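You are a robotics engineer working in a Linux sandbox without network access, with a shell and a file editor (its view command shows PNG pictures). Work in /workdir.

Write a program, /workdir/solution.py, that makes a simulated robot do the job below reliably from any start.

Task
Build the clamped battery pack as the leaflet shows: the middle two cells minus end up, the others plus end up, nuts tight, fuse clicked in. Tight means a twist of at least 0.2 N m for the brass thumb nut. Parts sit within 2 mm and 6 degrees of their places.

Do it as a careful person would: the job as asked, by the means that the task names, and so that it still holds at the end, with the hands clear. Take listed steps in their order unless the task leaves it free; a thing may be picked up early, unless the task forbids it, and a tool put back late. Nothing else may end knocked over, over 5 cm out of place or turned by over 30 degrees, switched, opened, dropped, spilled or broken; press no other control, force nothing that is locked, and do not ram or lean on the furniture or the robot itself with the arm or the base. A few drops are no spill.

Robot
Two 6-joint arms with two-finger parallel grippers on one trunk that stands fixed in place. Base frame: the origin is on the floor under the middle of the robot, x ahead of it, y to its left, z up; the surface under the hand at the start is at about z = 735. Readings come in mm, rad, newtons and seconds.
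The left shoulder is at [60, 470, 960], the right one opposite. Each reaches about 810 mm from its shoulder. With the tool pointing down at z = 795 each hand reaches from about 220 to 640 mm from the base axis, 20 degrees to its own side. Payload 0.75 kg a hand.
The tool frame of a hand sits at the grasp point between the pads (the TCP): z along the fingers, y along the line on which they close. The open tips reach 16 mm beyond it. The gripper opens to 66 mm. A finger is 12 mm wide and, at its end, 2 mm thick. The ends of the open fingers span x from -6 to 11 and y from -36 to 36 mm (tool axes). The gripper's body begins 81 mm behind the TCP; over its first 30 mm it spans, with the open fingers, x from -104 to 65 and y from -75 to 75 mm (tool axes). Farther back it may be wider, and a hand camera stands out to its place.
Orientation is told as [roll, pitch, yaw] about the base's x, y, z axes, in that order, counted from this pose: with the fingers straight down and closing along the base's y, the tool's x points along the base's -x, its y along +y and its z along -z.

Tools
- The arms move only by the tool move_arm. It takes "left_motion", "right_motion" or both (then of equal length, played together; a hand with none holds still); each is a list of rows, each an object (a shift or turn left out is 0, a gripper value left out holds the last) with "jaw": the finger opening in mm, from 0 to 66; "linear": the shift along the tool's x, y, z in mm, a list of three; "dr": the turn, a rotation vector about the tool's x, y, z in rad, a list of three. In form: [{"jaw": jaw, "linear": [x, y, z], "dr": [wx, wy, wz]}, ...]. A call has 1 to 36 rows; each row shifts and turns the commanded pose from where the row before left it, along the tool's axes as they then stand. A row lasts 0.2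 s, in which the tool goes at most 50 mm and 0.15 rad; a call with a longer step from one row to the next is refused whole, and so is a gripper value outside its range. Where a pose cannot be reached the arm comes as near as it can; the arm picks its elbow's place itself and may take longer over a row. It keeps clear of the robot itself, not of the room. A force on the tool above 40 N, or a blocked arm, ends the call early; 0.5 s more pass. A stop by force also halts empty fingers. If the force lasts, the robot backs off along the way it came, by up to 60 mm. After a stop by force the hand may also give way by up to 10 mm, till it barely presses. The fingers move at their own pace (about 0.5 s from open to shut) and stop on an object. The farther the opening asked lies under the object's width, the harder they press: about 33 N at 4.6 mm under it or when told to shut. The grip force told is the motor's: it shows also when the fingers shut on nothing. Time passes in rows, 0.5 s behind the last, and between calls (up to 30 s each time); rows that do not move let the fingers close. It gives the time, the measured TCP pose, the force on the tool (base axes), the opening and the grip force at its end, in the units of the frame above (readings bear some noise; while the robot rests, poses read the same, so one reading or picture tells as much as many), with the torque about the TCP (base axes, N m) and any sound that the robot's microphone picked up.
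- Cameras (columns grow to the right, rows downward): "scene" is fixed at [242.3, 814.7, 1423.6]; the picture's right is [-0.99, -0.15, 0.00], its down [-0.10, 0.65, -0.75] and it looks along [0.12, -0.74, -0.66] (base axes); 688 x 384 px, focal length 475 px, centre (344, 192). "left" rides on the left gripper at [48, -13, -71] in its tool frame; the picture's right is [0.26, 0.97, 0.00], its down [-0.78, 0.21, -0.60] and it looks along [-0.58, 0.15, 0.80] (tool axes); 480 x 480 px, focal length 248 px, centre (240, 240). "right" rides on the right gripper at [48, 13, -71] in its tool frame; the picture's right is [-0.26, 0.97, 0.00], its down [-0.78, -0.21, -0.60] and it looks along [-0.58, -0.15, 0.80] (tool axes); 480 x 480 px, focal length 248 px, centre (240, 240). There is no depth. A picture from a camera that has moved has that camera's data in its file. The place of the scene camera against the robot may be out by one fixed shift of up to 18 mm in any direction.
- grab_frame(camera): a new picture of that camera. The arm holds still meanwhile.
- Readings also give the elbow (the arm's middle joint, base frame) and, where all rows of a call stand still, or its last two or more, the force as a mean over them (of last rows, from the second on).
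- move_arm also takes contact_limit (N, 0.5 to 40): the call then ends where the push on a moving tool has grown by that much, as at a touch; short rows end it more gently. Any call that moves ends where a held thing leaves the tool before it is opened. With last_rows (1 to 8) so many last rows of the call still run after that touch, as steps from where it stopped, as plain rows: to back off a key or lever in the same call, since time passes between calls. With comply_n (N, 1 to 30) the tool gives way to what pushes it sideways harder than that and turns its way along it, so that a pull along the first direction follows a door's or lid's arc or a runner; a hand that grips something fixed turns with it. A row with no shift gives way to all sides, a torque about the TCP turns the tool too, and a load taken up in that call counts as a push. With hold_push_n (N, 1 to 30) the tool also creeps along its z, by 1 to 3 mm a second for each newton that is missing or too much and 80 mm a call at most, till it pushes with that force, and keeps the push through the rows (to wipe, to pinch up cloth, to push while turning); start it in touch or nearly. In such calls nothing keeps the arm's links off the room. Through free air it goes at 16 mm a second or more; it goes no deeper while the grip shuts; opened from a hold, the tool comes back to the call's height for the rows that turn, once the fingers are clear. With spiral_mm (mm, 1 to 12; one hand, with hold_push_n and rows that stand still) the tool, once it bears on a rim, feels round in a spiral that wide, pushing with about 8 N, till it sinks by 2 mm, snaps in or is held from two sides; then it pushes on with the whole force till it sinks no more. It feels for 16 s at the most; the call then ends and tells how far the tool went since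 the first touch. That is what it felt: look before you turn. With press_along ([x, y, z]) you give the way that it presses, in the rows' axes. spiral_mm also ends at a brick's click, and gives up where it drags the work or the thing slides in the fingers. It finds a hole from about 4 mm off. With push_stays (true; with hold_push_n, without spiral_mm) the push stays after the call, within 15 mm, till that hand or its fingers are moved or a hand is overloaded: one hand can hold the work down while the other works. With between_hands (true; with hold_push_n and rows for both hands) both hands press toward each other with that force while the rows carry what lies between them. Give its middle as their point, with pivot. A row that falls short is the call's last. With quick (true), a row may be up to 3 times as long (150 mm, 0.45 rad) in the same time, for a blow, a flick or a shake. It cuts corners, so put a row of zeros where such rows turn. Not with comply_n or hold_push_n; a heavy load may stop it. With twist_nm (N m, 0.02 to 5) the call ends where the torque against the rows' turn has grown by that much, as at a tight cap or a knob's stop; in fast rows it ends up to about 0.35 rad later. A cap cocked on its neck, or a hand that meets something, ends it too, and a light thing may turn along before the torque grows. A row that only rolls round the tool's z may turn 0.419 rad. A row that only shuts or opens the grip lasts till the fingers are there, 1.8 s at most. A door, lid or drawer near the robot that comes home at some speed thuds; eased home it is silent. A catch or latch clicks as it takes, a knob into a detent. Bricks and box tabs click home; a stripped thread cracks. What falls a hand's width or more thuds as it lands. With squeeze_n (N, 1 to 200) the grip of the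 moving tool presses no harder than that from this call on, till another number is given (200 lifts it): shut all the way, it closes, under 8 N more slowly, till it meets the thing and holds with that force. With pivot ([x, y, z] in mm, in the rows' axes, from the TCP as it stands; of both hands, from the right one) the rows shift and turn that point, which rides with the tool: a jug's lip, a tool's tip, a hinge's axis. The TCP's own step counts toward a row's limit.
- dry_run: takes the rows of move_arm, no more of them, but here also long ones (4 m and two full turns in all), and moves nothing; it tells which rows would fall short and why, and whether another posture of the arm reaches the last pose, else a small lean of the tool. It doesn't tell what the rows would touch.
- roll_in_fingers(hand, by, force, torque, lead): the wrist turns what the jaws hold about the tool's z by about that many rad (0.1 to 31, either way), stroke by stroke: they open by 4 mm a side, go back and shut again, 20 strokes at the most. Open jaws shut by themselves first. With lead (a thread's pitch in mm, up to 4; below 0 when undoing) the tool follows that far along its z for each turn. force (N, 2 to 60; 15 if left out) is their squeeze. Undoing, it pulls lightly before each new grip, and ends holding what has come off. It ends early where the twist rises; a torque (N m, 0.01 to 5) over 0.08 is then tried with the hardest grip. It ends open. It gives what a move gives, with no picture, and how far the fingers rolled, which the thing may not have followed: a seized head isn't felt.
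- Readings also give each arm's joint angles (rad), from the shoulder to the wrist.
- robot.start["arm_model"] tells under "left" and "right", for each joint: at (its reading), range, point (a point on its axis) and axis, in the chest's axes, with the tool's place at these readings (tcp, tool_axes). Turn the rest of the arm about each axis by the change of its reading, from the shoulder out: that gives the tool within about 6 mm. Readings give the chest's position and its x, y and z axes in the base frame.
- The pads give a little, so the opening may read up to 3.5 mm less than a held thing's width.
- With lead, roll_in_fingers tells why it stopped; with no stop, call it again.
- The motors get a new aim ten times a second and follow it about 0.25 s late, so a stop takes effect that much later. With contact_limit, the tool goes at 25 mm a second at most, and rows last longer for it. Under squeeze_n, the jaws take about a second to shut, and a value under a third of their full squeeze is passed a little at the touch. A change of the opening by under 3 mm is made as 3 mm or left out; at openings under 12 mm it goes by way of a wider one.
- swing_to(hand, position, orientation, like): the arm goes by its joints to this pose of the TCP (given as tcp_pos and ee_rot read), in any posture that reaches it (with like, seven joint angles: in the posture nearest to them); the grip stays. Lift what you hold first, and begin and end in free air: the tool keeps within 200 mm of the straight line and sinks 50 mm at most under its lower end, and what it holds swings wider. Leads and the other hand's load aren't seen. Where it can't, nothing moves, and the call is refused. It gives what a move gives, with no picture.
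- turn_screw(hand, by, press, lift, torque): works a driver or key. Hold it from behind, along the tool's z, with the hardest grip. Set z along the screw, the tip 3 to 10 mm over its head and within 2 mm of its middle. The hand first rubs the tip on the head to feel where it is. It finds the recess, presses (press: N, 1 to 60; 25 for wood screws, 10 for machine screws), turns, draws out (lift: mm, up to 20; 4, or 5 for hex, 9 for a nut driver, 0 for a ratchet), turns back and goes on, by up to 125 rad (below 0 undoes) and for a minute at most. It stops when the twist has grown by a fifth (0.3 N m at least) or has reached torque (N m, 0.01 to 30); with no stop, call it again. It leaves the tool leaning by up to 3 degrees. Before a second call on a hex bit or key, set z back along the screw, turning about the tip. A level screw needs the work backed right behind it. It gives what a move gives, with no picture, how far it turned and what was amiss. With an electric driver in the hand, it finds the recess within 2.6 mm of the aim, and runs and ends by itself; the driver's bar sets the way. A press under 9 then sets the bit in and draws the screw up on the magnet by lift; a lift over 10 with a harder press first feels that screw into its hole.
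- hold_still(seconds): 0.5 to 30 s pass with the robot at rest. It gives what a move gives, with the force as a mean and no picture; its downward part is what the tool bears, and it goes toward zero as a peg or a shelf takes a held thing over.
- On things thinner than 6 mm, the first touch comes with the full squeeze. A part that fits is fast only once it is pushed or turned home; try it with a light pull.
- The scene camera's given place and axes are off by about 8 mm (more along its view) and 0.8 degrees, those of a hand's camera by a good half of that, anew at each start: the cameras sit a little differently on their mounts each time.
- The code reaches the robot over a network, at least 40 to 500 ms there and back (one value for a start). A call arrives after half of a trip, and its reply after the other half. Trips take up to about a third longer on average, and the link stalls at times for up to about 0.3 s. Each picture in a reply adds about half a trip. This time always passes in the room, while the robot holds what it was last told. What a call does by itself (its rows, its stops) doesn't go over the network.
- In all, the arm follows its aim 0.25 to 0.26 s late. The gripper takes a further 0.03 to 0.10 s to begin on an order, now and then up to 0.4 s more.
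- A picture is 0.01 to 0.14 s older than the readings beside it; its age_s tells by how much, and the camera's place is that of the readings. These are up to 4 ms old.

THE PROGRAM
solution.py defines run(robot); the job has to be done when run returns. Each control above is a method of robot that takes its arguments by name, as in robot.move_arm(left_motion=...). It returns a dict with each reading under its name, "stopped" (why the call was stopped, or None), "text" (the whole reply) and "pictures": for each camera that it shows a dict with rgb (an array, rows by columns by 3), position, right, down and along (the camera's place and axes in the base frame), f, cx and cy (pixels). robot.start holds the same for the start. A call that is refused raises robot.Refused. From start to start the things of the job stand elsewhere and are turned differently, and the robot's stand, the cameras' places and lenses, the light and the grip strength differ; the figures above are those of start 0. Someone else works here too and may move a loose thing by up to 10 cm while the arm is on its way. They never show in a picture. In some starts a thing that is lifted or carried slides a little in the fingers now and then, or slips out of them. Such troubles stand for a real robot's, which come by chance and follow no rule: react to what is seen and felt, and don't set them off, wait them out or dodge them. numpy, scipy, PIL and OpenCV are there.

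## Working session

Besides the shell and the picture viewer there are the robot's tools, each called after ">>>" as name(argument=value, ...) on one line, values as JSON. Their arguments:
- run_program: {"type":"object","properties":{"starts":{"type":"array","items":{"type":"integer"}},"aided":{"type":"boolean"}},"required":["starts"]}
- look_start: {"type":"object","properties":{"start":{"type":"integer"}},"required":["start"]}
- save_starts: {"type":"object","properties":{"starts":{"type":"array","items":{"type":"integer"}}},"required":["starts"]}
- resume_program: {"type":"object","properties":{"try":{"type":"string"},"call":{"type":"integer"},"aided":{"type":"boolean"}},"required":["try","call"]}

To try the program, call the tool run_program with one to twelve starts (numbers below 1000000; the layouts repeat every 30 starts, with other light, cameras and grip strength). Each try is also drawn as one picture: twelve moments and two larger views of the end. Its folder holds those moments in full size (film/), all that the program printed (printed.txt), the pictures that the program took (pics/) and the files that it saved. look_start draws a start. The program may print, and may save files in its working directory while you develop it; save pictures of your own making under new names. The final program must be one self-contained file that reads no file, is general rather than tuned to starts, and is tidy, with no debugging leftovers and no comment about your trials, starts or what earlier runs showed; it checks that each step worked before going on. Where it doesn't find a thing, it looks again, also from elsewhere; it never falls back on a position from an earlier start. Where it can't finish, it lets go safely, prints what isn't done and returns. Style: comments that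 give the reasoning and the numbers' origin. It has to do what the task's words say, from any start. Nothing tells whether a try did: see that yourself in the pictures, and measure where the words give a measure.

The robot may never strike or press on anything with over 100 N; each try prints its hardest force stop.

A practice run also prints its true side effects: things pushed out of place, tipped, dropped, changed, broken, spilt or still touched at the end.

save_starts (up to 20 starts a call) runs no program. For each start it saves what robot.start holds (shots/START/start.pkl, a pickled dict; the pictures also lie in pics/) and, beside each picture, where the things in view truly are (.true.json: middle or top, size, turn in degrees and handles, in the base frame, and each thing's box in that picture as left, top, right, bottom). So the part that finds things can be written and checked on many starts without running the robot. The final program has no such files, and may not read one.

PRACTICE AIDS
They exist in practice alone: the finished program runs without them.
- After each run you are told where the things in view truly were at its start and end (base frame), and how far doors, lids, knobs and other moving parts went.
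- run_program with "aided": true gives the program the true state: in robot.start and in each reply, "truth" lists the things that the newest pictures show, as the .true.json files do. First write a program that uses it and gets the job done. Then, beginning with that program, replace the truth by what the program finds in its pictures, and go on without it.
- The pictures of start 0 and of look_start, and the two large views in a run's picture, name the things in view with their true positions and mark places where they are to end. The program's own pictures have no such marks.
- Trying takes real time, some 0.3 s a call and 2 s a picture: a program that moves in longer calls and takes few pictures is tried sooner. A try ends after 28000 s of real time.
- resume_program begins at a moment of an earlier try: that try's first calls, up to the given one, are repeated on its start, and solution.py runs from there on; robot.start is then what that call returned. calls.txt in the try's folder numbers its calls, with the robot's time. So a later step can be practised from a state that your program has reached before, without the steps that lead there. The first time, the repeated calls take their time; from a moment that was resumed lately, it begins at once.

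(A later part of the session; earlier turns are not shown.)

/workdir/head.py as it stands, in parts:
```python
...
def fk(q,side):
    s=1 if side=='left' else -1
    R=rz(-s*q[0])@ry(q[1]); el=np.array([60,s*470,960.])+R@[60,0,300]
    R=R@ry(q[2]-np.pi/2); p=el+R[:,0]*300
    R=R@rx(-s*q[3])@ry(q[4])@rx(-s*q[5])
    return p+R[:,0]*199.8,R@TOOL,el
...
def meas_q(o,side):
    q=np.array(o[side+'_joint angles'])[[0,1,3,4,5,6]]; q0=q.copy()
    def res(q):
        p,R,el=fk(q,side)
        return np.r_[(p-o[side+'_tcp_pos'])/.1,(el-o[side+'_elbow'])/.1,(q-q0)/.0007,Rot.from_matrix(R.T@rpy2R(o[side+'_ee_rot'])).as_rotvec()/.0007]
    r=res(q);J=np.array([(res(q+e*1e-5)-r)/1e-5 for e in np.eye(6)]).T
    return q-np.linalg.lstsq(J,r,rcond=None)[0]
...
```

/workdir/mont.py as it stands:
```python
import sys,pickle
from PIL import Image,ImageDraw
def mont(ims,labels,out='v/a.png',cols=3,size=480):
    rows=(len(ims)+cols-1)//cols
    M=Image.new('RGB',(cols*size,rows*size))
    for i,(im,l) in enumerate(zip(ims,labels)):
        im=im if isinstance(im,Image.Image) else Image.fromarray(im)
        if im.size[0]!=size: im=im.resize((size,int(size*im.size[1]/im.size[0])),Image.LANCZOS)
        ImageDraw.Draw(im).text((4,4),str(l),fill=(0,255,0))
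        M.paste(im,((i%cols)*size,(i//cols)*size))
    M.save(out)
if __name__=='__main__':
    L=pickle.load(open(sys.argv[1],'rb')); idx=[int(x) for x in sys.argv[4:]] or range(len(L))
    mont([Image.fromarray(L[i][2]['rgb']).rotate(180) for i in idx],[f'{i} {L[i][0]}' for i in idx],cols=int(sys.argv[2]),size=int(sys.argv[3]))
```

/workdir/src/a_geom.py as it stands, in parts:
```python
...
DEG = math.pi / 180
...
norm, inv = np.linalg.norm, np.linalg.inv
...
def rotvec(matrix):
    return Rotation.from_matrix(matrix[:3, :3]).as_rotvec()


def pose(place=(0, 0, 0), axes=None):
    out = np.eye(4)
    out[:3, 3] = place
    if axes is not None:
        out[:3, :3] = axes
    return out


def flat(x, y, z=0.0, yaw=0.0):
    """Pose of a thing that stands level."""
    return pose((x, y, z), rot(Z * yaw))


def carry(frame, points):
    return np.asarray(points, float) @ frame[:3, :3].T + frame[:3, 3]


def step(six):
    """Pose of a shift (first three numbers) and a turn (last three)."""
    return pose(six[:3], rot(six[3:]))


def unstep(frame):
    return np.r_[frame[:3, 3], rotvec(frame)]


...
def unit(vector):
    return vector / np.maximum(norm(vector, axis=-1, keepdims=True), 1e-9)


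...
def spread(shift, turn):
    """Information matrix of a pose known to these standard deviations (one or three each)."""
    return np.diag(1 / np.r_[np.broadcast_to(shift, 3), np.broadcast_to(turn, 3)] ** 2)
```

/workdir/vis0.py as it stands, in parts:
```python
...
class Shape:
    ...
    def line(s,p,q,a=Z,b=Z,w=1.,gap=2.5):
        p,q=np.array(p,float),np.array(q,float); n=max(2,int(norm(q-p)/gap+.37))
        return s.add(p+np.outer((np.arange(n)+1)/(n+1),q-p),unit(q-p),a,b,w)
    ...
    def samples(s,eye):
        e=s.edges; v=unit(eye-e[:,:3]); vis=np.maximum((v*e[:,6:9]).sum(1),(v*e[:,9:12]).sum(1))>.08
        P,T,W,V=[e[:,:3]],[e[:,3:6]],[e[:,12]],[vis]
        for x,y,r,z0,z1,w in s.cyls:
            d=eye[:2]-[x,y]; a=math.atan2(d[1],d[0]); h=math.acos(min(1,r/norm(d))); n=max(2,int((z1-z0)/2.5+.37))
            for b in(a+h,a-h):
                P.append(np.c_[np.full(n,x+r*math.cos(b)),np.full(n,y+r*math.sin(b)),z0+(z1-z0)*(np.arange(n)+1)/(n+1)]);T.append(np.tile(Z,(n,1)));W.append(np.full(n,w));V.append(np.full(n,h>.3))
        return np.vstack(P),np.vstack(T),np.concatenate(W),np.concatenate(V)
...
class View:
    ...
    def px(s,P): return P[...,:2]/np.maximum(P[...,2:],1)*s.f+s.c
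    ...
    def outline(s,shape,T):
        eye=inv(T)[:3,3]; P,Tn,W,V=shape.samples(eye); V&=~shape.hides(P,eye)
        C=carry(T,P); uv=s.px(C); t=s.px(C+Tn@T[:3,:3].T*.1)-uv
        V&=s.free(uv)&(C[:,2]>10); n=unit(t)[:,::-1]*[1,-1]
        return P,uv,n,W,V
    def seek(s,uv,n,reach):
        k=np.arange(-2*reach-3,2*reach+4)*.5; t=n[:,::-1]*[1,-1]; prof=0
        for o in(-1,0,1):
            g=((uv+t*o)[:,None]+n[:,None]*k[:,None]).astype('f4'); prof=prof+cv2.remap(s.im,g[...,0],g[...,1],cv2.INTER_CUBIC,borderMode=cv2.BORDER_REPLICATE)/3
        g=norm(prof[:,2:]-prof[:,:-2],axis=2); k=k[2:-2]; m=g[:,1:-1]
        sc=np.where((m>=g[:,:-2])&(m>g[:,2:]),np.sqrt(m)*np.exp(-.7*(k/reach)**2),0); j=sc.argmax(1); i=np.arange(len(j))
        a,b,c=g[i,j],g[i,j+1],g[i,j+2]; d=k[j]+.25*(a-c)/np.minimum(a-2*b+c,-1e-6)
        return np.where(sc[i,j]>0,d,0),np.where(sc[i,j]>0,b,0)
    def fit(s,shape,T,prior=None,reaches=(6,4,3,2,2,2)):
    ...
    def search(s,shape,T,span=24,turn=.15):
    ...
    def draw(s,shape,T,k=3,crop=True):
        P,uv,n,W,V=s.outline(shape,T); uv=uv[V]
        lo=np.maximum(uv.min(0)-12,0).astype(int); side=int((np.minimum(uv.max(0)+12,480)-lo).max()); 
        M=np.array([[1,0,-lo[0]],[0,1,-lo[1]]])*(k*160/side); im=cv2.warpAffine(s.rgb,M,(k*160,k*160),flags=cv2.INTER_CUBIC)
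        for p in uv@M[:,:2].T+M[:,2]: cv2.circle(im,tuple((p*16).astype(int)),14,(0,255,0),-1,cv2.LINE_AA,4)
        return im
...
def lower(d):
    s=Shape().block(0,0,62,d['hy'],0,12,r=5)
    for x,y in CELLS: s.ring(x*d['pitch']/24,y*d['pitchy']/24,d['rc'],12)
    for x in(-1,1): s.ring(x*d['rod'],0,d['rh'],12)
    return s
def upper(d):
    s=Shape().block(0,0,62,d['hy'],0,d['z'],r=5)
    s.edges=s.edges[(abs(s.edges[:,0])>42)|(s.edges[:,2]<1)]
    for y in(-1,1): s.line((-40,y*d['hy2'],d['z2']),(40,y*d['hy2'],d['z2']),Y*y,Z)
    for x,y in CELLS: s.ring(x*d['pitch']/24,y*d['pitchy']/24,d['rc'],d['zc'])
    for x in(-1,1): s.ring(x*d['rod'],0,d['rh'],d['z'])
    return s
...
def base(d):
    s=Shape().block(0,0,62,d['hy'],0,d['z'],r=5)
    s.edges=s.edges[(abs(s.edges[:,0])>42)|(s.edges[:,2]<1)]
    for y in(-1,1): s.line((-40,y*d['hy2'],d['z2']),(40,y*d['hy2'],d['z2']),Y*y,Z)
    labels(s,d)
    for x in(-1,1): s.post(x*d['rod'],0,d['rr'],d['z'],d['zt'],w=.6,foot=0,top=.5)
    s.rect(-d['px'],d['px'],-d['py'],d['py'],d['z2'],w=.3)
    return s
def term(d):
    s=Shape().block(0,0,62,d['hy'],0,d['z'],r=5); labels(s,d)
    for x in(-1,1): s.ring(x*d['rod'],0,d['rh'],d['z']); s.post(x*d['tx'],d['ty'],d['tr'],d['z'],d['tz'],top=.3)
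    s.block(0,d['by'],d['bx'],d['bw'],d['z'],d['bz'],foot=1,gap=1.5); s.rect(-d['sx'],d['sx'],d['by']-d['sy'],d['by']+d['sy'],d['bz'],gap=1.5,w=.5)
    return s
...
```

View /workdir/v/a.png

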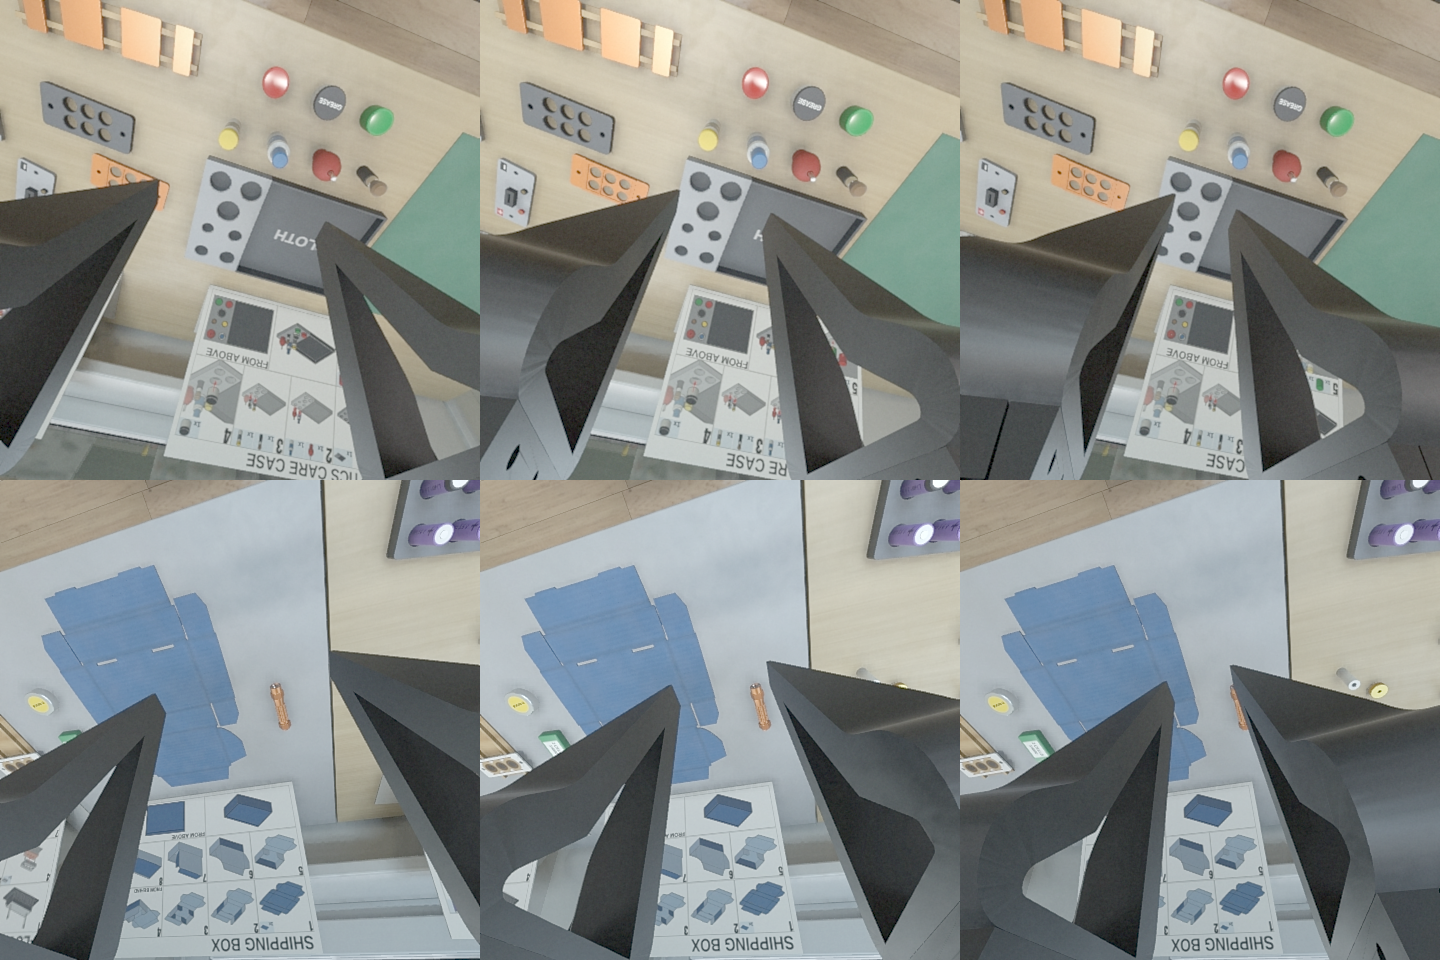

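```bash
cd /workdir; cat > m2.py <<'EOF'
import pickle
from vis0 import *
from head import rpy2R
from mont import mont
np.set_printoptions(suppress=True,linewidth=200)
def mount(side):
    s=-1 if side=='left' else 1
    a=unit(np.array([-.578,-.152*s,.802])); r=np.array([-.256*s,.967,0]); r=unit(r-a*(a@r))
    return pose((48,13*s,-71),np.c_[r,np.cross(a,r),a])
d=dict(x0=11.3,z0=15.7,x1=1,z1=15.5,t1=0,fx=-17,ft=7,ox=23.5,ot=20,t0=1.0,ax=5.4,at=2,az=-4.3,hx=-14.3,ht=7.5,kx=23.5,kt=4)
def fingers(d,jaw,side):
    s=Shape()
    for g in(1,-1):
        P=lambda x,t,z:(x,g*(jaw/2+t),z)
        s.line(P(d['x0'],0,d['z0']),P(d['x1'],d['t1'],d['z1']),X,-Z,gap=1)
        s.line(P(d['x1'],d['t1'],d['z1']),P(d['fx'],d['ft'],-45),X,-Z,gap=2)
        s.line(P(d['x0'],d['t0'],d['z0']),P(d['x0']*.3+.7*d['ox'],d['t0']*.3+.7*d['ot'],d['z0']*.3-40*.7),X,-Z,gap=1.5)
        s.line(P(d['ax'],d['at'],d['az']),P(d['hx'],d['ht'],-56),X,-Z,gap=2,w=.5)
    return s
items=[]
for st in(9,22,27):
    D=pickle.load(open(f'runs/007_start{st}/log.pkl','rb'))
    for side in('left','right'):
        items.append([side,[(View(x['pic']),x['o'][side+'_gripper_width']) for x in D if x['tag']=='jaw' and x['side']==side][1:],inv(mount(side))])
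L=pickle.load(open('runs/006_start0/log.pkl','rb'))
items.append(['right',[(View(L[i][2]),L[i][3]['right_gripper_width']) for i in(52,53,54)],inv(mount('right'))])
def coarse(v,sh,T):
    P,uv,n,W,V=v.outline(sh,T); P,n,W=P[V],n[V],W[V]
    im=cv2.GaussianBlur(v.im,(0,0),1.5); gx,gy=cv2.Sobel(im,-1,1,0)/8,cv2.Sobel(im,-1,0,1)/8
    xx,yy,xy=(gx*gx).sum(2),(gy*gy).sum(2),(gx*gy).sum(2); m=xx+yy+6
    A,B=(xx-yy)/m,2*xy/m; c2,s2=n[:,0]**2-n[:,1]**2,2*n[:,0]*n[:,1]
    g=np.stack(np.meshgrid(*[np.arange(-7,7.1,.7)]*3),-1).reshape(-1,1,3)
    uv=v.px(carry(T,P+g)).astype('f4'); sc=((cv2.remap(A,uv,None,1)*c2+cv2.remap(B,uv,None,1)*s2)*W).sum(1)/W.sum()
    return T@pose(g[sc.argmax(),0])
for it in items:
    v,j=it[1][-1] if len(it[1])==4 else it[1][0]; it[2]=coarse(v,fingers(d,j,it[0]),it[2])
free=[k for k in d if k not in('x0','z0')]
for rnd,reach in enumerate((14,10,8,6,4,3,2,2,2)):
    n=len(free); N=n+6*len(items); H=np.zeros((N,N)); g=np.zeros(N); H[:n,:n]+=np.eye(n)*.05; rs=[]
    for k,it in enumerate(items):
        T=it[2]; sl=np.r_[0:n,n+6*k:n+6*k+6]; Pr=spread(30,.005); H[n+6*k:n+6*k+6,n+6*k:n+6*k+6]+=Pr; g[n+6*k:n+6*k+6]-=Pr@unstep(mount(it[0])@T)
        for v,j in it[1]:
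            sh=fingers(d,j,it[0]); P,uv,nn,W,V=v.outline(sh,T); dd,gg=v.seek(uv[V],nn[V],reach)
            def res(d,T):
                P=fingers(d,j,it[0]).edges[:,:3]
                return (v.px(carry(T,P[V]))*nn[V]).sum(1)
            r0=res(d,T); J=np.array([(res({**d,q:d[q]+1e-6},T)-r0)/1e-6 for q in free]+[(res(d,T@step(e*1e-6))-r0)/1e-6 for e in np.eye(6)]).T
            w=W[V]*gg**2/(gg**2+25)/(1+(dd/(.3*reach))**2); H[np.ix_(sl,sl)]+=J.T@(J*w[:,None]); g[sl]+=J.T@(w*dd); rs+=list(dd)
    x=np.linalg.solve(H,g)
    for q,e in zip(free,x): d[q]+=e
    for k,it in enumerate(items): it[2]=it[2]@step(x[n+6*k:n+6*k+6])
print({k:round(float(x),2) for k,x in d.items()},np.median(np.abs(rs)),np.mean(np.abs(rs)<.7))
for it in items: print(it[0],(unstep(inv(it[2])@inv(mount(it[0])))*[1,1,1,57,57,57]).round(2),(inv(it[2])[:3,3]-mount(it[0])[:3,3]).round(2))
ims=[]
for it in (items[0],items[3]):
    for v,j in (it[1][0],it[1][2],it[1][3]): v.rgb=(255*(v.rgb/255.)**.5).astype('u1'); ims.append(v.draw(fingers(d,j,it[0]),it[2]))
mont(ims,['']*6)
E=[]
for st in range(30):
    S=pickle.load(open(f'shots/{st}/start.pkl','rb'))
    for side in('left','right'):
        v=View(S['pictures'][side]); sh=fingers(d,66,side); T=coarse(v,sh,inv(mount(side))); f=v.fit(sh,T,spread(5,.006))
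        E.append(np.r_[inv(f['T'])[:3,3]-mount(side)[:3,3],rotvec(inv(f['T'])@inv(mount(side)))*57,f['good']])
E=np.array(E); print(E[0::2].mean(0).round(2),E[1::2].mean(0).round(2),E.std(0).round(2),E[:,6].min(),abs(E).max(0).round(1))
EOF
time python3 m2.py
```

```text
{'x0': 11.3, 'z0': 15.7, 'x1': 1.64, 'z1': 15.64, 't1': -0.04, 'fx': -20.23, 'ft': 6.05, 'ox': 22.62, 'ot': 26.43, 't0': 2.03, 'ax': 4.48, 'at': 2.01, 'az': -3.85, 'hx': -14.48, 'ht': 7.39, 'kx': 23.5, 'kt': 4.0} 0.11956732720136642 0.8928638321783106
left [ 6.57 -0.88  1.56  0.38  0.1  -0.35] [ 6.37 -0.69  1.4 ]
right [ 2.77 -1.65  3.13  0.24  0.14 -0.02] [ 2.6  -1.37  3.06]
left [ 2.15 -0.29 -1.98  0.05 -0.4  -0.04] [ 2.64 -0.26 -1.65]
right [-2.34 -0.17  4.23 -0.12 -0.04 -0.1 ] [-2.27 -0.41  4.23]
left [ 3.1  -1.93 -6.1  -0.34  0.14 -0.39] [ 2.83 -2.68 -6.14]
right [ 2.94 -0.16 -1.91  0.27 -0.22  0.11] [ 3.19  0.27 -1.67]
right [-0.24  2.81  0.91 -0.1   0.28  0.43] [-0.69  3.03  0.65]
[ 3.84  0.15  0.7  -0.01 -0.04  0.06  0.94] [ 2.67 -0.35  1.22  0.11 -0.05  0.05  0.96] [3.33 2.89 4.63 0.24 0.24 0.59 0.1 ] 0.39156626506024095 [ 8.3  5.6 12.3  0.7  0.5  2.   1. ]
real	0m15.428s
user	0m13.068s
sys	0m3.354s
```

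View /workdir/v/a.png

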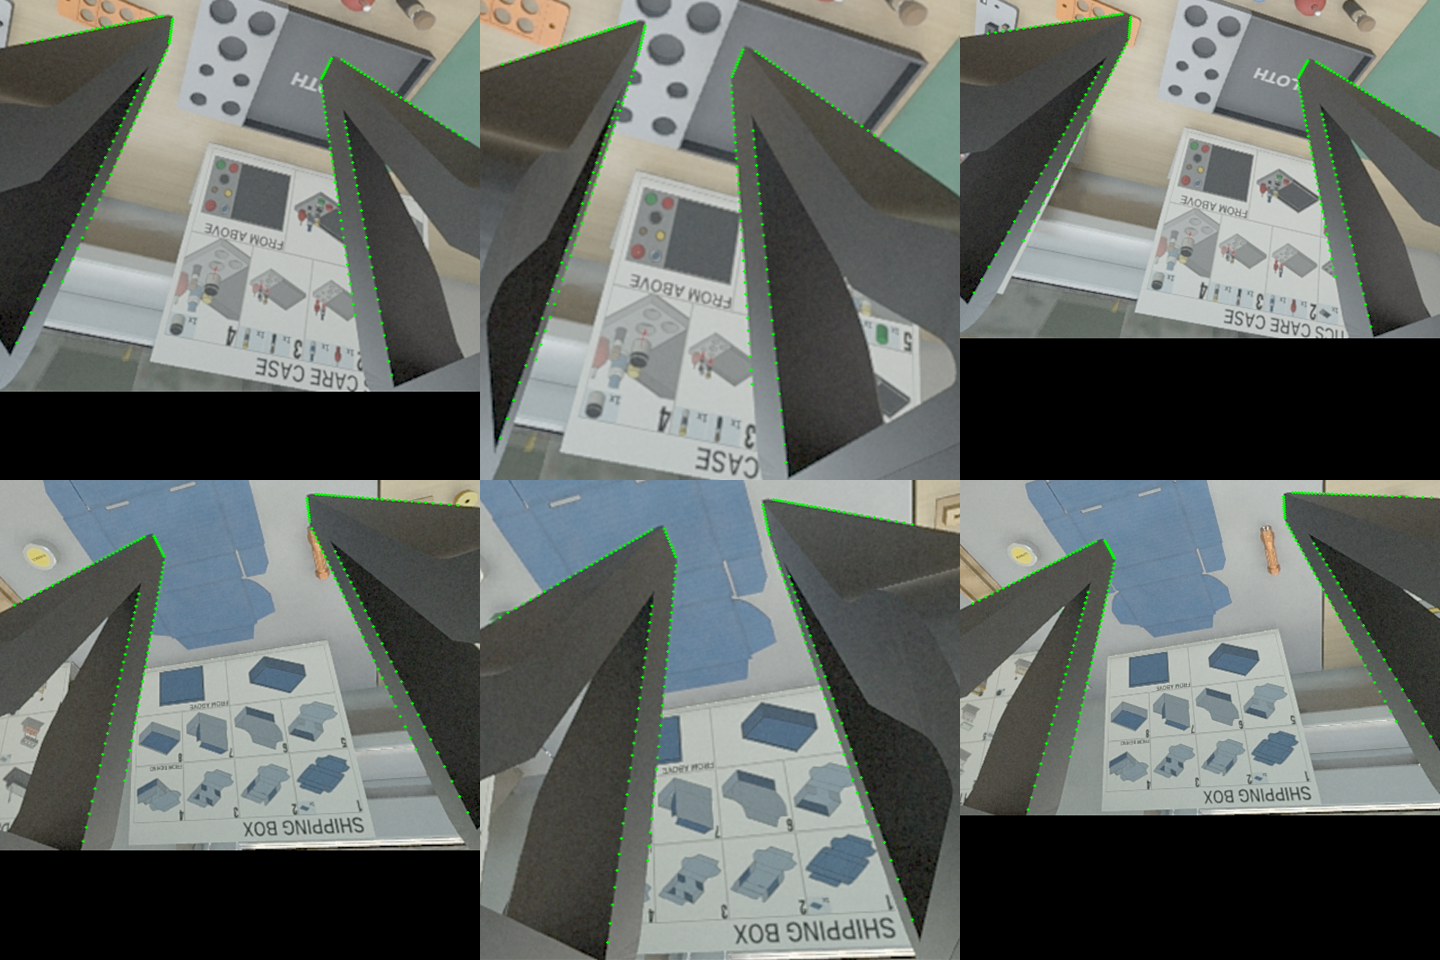

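```bash
cd /workdir; cat > dev0.py <<'EOF'
import pickle
from vis0 import *
from head import rpy2R,meas_q,fk,ik
from mont import mont
np.set_printoptions(suppress=True,linewidth=200)
src=open('m2.py').read(); exec(src[src.index('def mount'):src.index('items=[]')]); exec(src[src.index('def coarse'):src.index('for it in items:\n    v,j')])
FD={'x0': 11.3, 'z0': 15.7, 'x1': 1.64, 'z1': 15.64, 't1': 0, 'fx': -20.23, 'ft': 6.05, 'ox': 22.62, 'ot': 26.43, 't0': 2.03, 'ax': 4.48, 'at': 2.01, 'az': -3.85, 'hx': -14.48, 'ht': 7.39}
def fmask(v,M,jaw):
    m=np.zeros((480,480),'u1')
    for g in(1,-1):
        for hull in([(11.3,0,15.7),(11.3,2,15.7),(1.6,0,15.7),(1.6,2,15.7),(22.6,5,-40),(22.6,26.5,-40),(-22,6,-50),(-22,26,-50)],[(22.6,5,-39),(22.6,27,-39),(32,6,-47),(33,26,-47),(33,6,-55),(33,26,-55),(-27,7,-64),(-27,27,-64),(-20,6,-45),(26,7,-64),(26,27,-64)]):
            P=np.array(hull,float); P[:,1]=g*(jaw/2+P[:,1]); C=carry(inv(M),P)
            cv2.fillConvexPoly(m,cv2.convexHull(np.clip(v.px(C),-3000,3000).astype('i4')),1)
    return cv2.dilate(m,np.ones((7,7)))>0
lab=dict(l0=43,l1=59,l2=-24,l3=-14)
SH={'upper cell frame':upper(dict(hy=28,hy2=28,z=7,z2=9,zc=7,pitch=24,pitchy=24,rc=9.5,rod=50,rh=3.5)),
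'lower cell frame':lower(dict(hy=28,pitch=24,pitchy=24,rc=10,rod=50,rh=4.1)),
'pack base':base(dict(hy=29,hy2=28.2,z=8,z2=10,rod=50,rr=2.85,zt=99.7,px=35.7,py=24.1,**lab)),
'terminal plate':term(dict(hy=28,z=8,rod=50,rh=3.5,tx=24,ty=18.5,tr=4.3,tz=15,by=0,bx=17,bw=7,bz=19,sx=11.2,sy=2,**lab))}
def calib_mount(side,pics):
    v,j=pics[0]; T=coarse(v,fingers(FD,j,side),inv(mount(side))@pose((-3,0,-1)))
    Hs=spread(5,.006); g=-Hs@unstep(mount(side)@T)
    for v,j in pics:
        f=v.fit(fingers(FD,j,side),T,spread(5,.05)); Hs=Hs+f['H']; g=g+f['H']@unstep(inv(T)@f['T'])
    return inv(T@step(np.linalg.solve(Hs,g)))
EOF
cat > m3.py <<'EOF'
from dev0 import *
import sys
out={}
for st in(9,22,27):
    D=pickle.load(open(f'runs/007_start{st}/log.pkl','rb'))
    W={t['name']:flat(*t['centre'][:2],735,t['yaw']*DEG) for x in D for t in x['truth'] if t['name'] in SH}
    rec=[];Ms={}
    for side in('left','right'):
        M=Ms[side]=calib_mount(side,[(View(x['pic']),x['o'][side+'_gripper_width']) for x in D if x['tag']=='jaw' and x['side']==side][:0:-1])
        corr=None
        for x in D:
            if x['side']!=side or x['tag']=='jaw': continue
            v=View(x['pic']); v.mask=fmask(v,M,66); q=meas_q(x['o'],side); Hd=pose(*fk(q,side)[:2]); fits={}
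            for nm,sh in SH.items():
                T=inv(Hd@M)@(W[nm] if corr is None else corr@W[nm])
                P,uv,n,Wt,V=v.outline(sh,T)
                if V.sum()<.55*sh.samples(inv(T)[:3,3])[3].sum() or norm(T[:3,3])>380: continue
                if corr is None or x['tag']=='far': sc,T=v.search(sh,T,span=30 if corr is None else 12,turn=.09 if corr is None else .031)
                f=v.fit(sh,T,spread(10,.03))
                if f and f['good']>.85: fits[nm]=(f['T'],f['H']); corr=Hd@M@f['T']@inv(W[nm]); corr=pose(carry(corr,W[nm][:3,3])-W[nm][:3,3])
            rec.append(dict(side=side,tag=x['tag'],q=q,fits=fits,cmd=x['cmd']))
    print(st,[len(r['fits']) for r in rec]); out[st]=(W,Ms,rec)
pickle.dump(out,open('fits007.pkl','wb'))
EOF
time python3 m3.py
cat > m4.py <<'EOF'
from dev0 import *
from scipy.optimize import least_squares
out=pickle.load(open('fits007.pkl','rb'))
def sq(H):
    w,U=np.linalg.eigh(H); return (U*np.sqrt(np.maximum(w,0))).T
def feats(q,side):
    s=1 if side=='left' else -1
    p,R,el=fk(q,side); w=p-199.8*R[:,2]; sh=np.array([60,s*470,960]); rad=np.array([math.cos(q[0]),-s*math.sin(q[0]),0])
    re,rw,rt=(el-sh)@rad,(w-el)@rad,(p-w)@rad; lat=(p-w)@np.cross(Z,rad)
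    fa=unit(w-el); wp=unit(np.cross(fa,R[:,2])); g=np.cross(R[:,2],-Z)
    return re/300,rw/300,rt/200,lat/200,-s*g@fa,g@wp
for st,(W,Ms,rec) in out.items():
  for side in('left','right'):
    R=[r for r in rec if r['side']==side]
    for i,r in enumerate(R):
        r['dir']=np.sign(r['q']-R[i-1]['q']) if r['tag']=='far' else R[i-1]['dir']; r['f']=feats(r['q'],side)
    R=[r for r in R if r['fits'] and r['tag']=='far'][1:]; names=list(W)
    def hand(v,r,mode):
        re,rw,rt,lat,t3,t4=r['f']; dq=v[:6].copy()
        if mode>0: dq[1]+=v[12]*(re*1.5+rw+.3*rt-1.6); dq[2]+=v[13]*(rw+.4*rt-.9); dq[3]+=v[14]*t3; dq[4]+=v[15]*t4
        if mode>1: dq[3]+=v[16]*np.tanh(t3*15); dq[4]+=v[17]*np.tanh(t4*15)
        if mode>2: dq+=v[18:24]*r['dir']
        return pose(v[9:12]*1000)@pose(*fk(r['q']+dq,side)[:2])@pose(v[6:9]*1000)
    for mode in(0,1,2,3):
        def res(v,full=False):
            O={n:W[n]@flat(*v[24+3*k:26+3*k]*1000,0,v[26+3*k]) for k,n in enumerate(names)}; e=[];E=[]
            for r in R:
                C=inv(hand(v,r,mode)@Ms[side])
                for n,(T,H) in r['fits'].items():
                    d=unstep(inv(T)@C@O[n]); E.append(np.r_[d[:3],d[3:]*57]); e+=list(sq(inv(inv(H)+np.diag([.5**2]*3+[.002**2]*3)))@d)
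            if full: return np.array(E)
            return np.r_[e,v[:6]/.04,v[6:9]/.01,v[9:12]/.005,v[12:24]/.03,v[24:]/np.tile([.0003,.0003,.005],len(names))]
        s=least_squares(res,np.zeros(24+3*len(names)),x_scale=.01,loss='soft_l1',max_nfev=8); v=s.x*1000
        print(st,side,mode,'cost %.0f'%s.cost,'rms',res(s.x,True).std(0).round(2),'off',v[:6].round(),'tool',v[6:9].round(1),'base',v[9:12].round(1),v[12:[12,16,18,24][mode]].round())
EOF
time python3 m4.py
```

```text
9 [2, 3, 2, 2, 3, 1, 3, 2, 1, 1, 1, 1, 1, 1, 1, 1, 1, 1, 1, 1, 1, 1, 1, 1, 2, 2, 2, 2, 2, 2, 1, 2, 1, 1, 1, 1, 1, 1, 1, 1, 1, 1, 1, 1, 1, 1, 1, 1, 2, 2, 2, 2, 3, 2, 1, 2, 3, 1, 2, 2, 2, 2, 2, 1, 1, 1, 2, 1, 1, 2, 2, 1, 2, 1, 1, 1, 2, 2, 2, 2, 1, 2, 3, 2, 2, 2, 2, 2, 2, 2, 2, 2, 2, 2, 2, 2, 2, 2, 2, 2, 2, 2, 2, 3, 1, 2, 1, 2]
22 [2, 2, 2, 2, 1, 3, 2, 1, 1, 1, 1, 1, 1, 1, 1, 1, 1, 1, 2, 1, 1, 1, 1, 1, 1, 1, 2, 2, 2, 1, 2, 2, 2, 2, 2, 2, 2, 2, 2, 2, 2, 2, 2, 2, 2, 2, 2, 2, 3, 3, 2, 1, 2, 2, 2, 1, 2, 1, 2, 1, 2, 3, 1, 1, 1, 1, 1, 0, 0, 1, 1, 1, 0, 0, 0, 1, 0, 1, 0, 2, 1, 1, 2, 2, 2, 3, 2, 2, 2, 2, 2, 2, 2, 1, 1, 1, 1, 1, 1, 2, 2, 2, 1, 2, 1, 1, 1, 2]
27 [1, 1, 2, 2, 2, 1, 2, 1, 1, 1, 1, 1, 2, 2, 3, 2, 2, 2, 2, 2, 2, 2, 2, 2, 1, 1, 2, 1, 1, 2, 2, 1, 1, 1, 1, 1, 1, 1, 1, 1, 1, 1, 1, 1, 1, 1, 1, 1, 2, 2, 1, 1, 2, 3, 2, 1, 1, 1, 1, 2, 1, 2, 1, 1, 1, 1, 1, 1, 1, 1, 1, 1, 1, 1, 1, 1, 1, 1, 1, 1, 1, 1, 1, 1, 1, 1, 1, 1, 1, 1, 1, 1, 1, 1, 1, 1, 1, 1, 1, 1, 1, 1, 2, 0, 1, 3, 2, 1]
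9 left 0 cost 180 rms [1.   1.14 1.1  0.96 0.46 0.18] off [-10.  -1.  -8.  47. -25.  15.] tool [-3.8 -0.3 -1.1] base [-6.8  4.8 -4.3] []
9 left 1 cost 177 rms [0.96 1.12 1.09 0.96 0.46 0.17] off [-10.  -1.  -8.  47. -25.  15.] tool [-3.7 -0.2 -2.1] base [-6.6  4.6 -5.5] [ 0. -1. -2. -4.]
9 left 2 cost 122 rms [0.93 0.86 1.23 0.91 0.46 0.18] off [-11.  -2.  -7.  45. -22.  15.] tool [-3.6 -0.6 -2.6] base [-5.1  3.2 -5. ] [-0.  0. -2.  0.  1. -2.]
9 left 3 cost 194 rms [1.13 1.39 1.15 0.94 0.48 0.2 ] off [-10.  -3.  -8.  47. -22.  17.] tool [-3.9 -0.2 -3.5] base [-6.6  3.5 -6.7] [ 2.  1. -1.  1.  2. -2. -0.  1.  1. -0.  0. -1.]
9 right 0 cost 122 rms [1.09 0.71 1.43 0.79 0.45 0.16] off [  3.  -0.   0. -18.  26.  -4.] tool [-3.2 -0.  -0. ] base [ 3.4  0.9 -2.9] []
9 right 1 cost 113 rms [1.04 0.63 1.37 0.79 0.44 0.16] off [  3.  10.  -5. -17.  25.  -4.] tool [-3.1  0.  -0.3] base [ 2.7 -0.1 -1. ] [ -3. -17.  -3.   8.]
9 right 2 cost 151 rms [1.13 0.93 1.49 0.79 0.43 0.16] off [  3.   8.  -5. -15.  25.  -5.] tool [-3.   0.2 -0.9] base [ 3.1 -0.5 -2.2] [ -3. -12.   0.  14.  -3.  -0.]
9 right 3 cost 174 rms [1.26 0.72 1.54 0.81 0.46 0.17] off [  2.   5.   4. -21.  22.  -2.] tool [-3.1 -0.2  2. ] base [1.6 2.9 2.3] [-4. -1. -0.  3.  2. -1.  1.  1.  0.  1. -0.  1.]
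22 left 0 cost 108 rms [0.57 0.63 1.64 0.52 0.37 0.19] off [  9.   7.  -3. -24. -24.  26.] tool [-3.  -0.4  0.2] base [-4.1 -0.   1.6] []
22 left 1 cost 126 rms [0.52 1.01 1.73 0.58 0.43 0.18] off [  3.  -0.  -4. -27. -20.  25.] tool [-3.5 -0.1 -1.9] base [-6.6 -3.8 -4.4] [ 1. -2. -5.  1.]
22 left 2 cost 122 rms [0.59 1.04 1.71 0.57 0.44 0.18] off [  3.   0.  -4. -27. -20.  25.] tool [-3.4  0.  -2.5] base [-6.6 -4.  -4.9] [ 1. -3. -2. -1. -1.  0.]
22 left 3 cost 97 rms [0.57 0.63 1.6  0.52 0.38 0.18] off [  6.   4.  -2. -23. -21.  26.] tool [-2.8 -0.3 -1.2] base [-4.5 -2.2 -0.9] [ 1. -3. -2. -3. -1.  0.  1. -0.  0. -0. -0.  1.]
22 right 0 cost 204 rms [0.97 1.21 1.92 0.5  0.36 0.19] off [ -4.   8.   9. -21.  12.   4.] tool [-2.6 -0.3  2.1] base [2.6 1.4 4.4] []
22 right 1 cost 162 rms [1.06 1.15 1.69 0.43 0.36 0.17] off [ -3.   7.   9. -26.  13.   8.] tool [-2.2 -0.4  2.6] base [2.3 2.8 5.1] [ 2.  1. -3.  2.]
22 right 2 cost 122 rms [0.87 0.78 1.62 0.36 0.36 0.16] off [  4.   4.  11. -30.  15.  20.] tool [-2.7 -0.1  1.9] base [5.  1.4 2.8] [-1.  1. -6.  1.  1. -1.]
22 right 3 cost 338 rms [1.42 1.34 2.46 0.72 0.42 0.23] off [ -4.   6.   6. -13.   7.   1.] tool [-2.7 -0.1  1.3] base [ 2.8 -1.8  1.6] [ 4.  1.  0.  1. -0.  2. -0. -0.  0.  1.  0.  1.]
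27 left 0 cost 107 rms [0.61 0.58 1.52 0.43 0.54 0.13] off [  1.  -3.  14.  17.   1. -35.] tool [  0.8   0.1 -13.3] base [6.8 3.7 2.2] []
27 left 1 cost 96 rms [0.52 0.53 1.44 0.4  0.52 0.13] off [ -2.  -2.  14.  16.  -1. -35.] tool [  0.8   0.1 -10.9] base [4.1 2.8 4.6] [-2. 11.  4.  2.]
27 left 2 cost 128 rms [0.95 0.82 1.42 0.41 0.53 0.13] off [ -3.  -5.  16.  16.  -1. -36.] tool [  1.    0.  -10.2] base [3.7 1.7 4.7] [ 0. 10. -1.  2.  1. -0.]
27 left 3 cost 138 rms [0.8  0.77 1.52 0.42 0.54 0.18] off [  7.   2.   6.  14.   4. -25.] tool [  0.1  -0.2 -11. ] base [7.2 7.3 4.2] [-0.  0.  0.  1.  1.  2. -1. -0.  0.  0.  0.  1.]
27 right 0 cost 246 rms [1.74 1.42 2.46 1.23 0.87 0.3 ] off [  4.  -0.  -6. -31. -12.  -3.] tool [-3.2  0.4 -1.9] base [-3.9  4.7 -5.9] []
27 right 1 cost 277 rms [2.07 1.53 2.63 1.18 0.91 0.35] off [  5.  -1.  -5. -30.  -9.  -3.] tool [-3.   0.8 -0.3] base [-3.3  5.3 -4. ] [ 3. -1.  4. -2.]
27 right 2 cost 148 rms [1.18 1.03 2.13 1.21 0.62 0.3 ] off [  3.  -1.  -5. -40. -12.  -0.] tool [-2.8 -0.  -0.9] base [-7.5  7.2 -4.2] [ 2. -2.  2. -1.  2. -2.]
27 right 3 cost 275 rms [1.66 1.46 2.69 1.2  0.87 0.35] off [  3.  -1.  -5. -30.  -9.  -2.] tool [-3.7  1.3  0.3] base [-4.4  5.5 -3.2] [ 3. -2.  2. -1.  6. -1.  1. -0.  0.  1.  2.  1.]
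real	0m29.942s
user	0m29.466s
sys	0m1.085s

real	0m28.323s
user	0m35.835s
sys	0m0.060s
```

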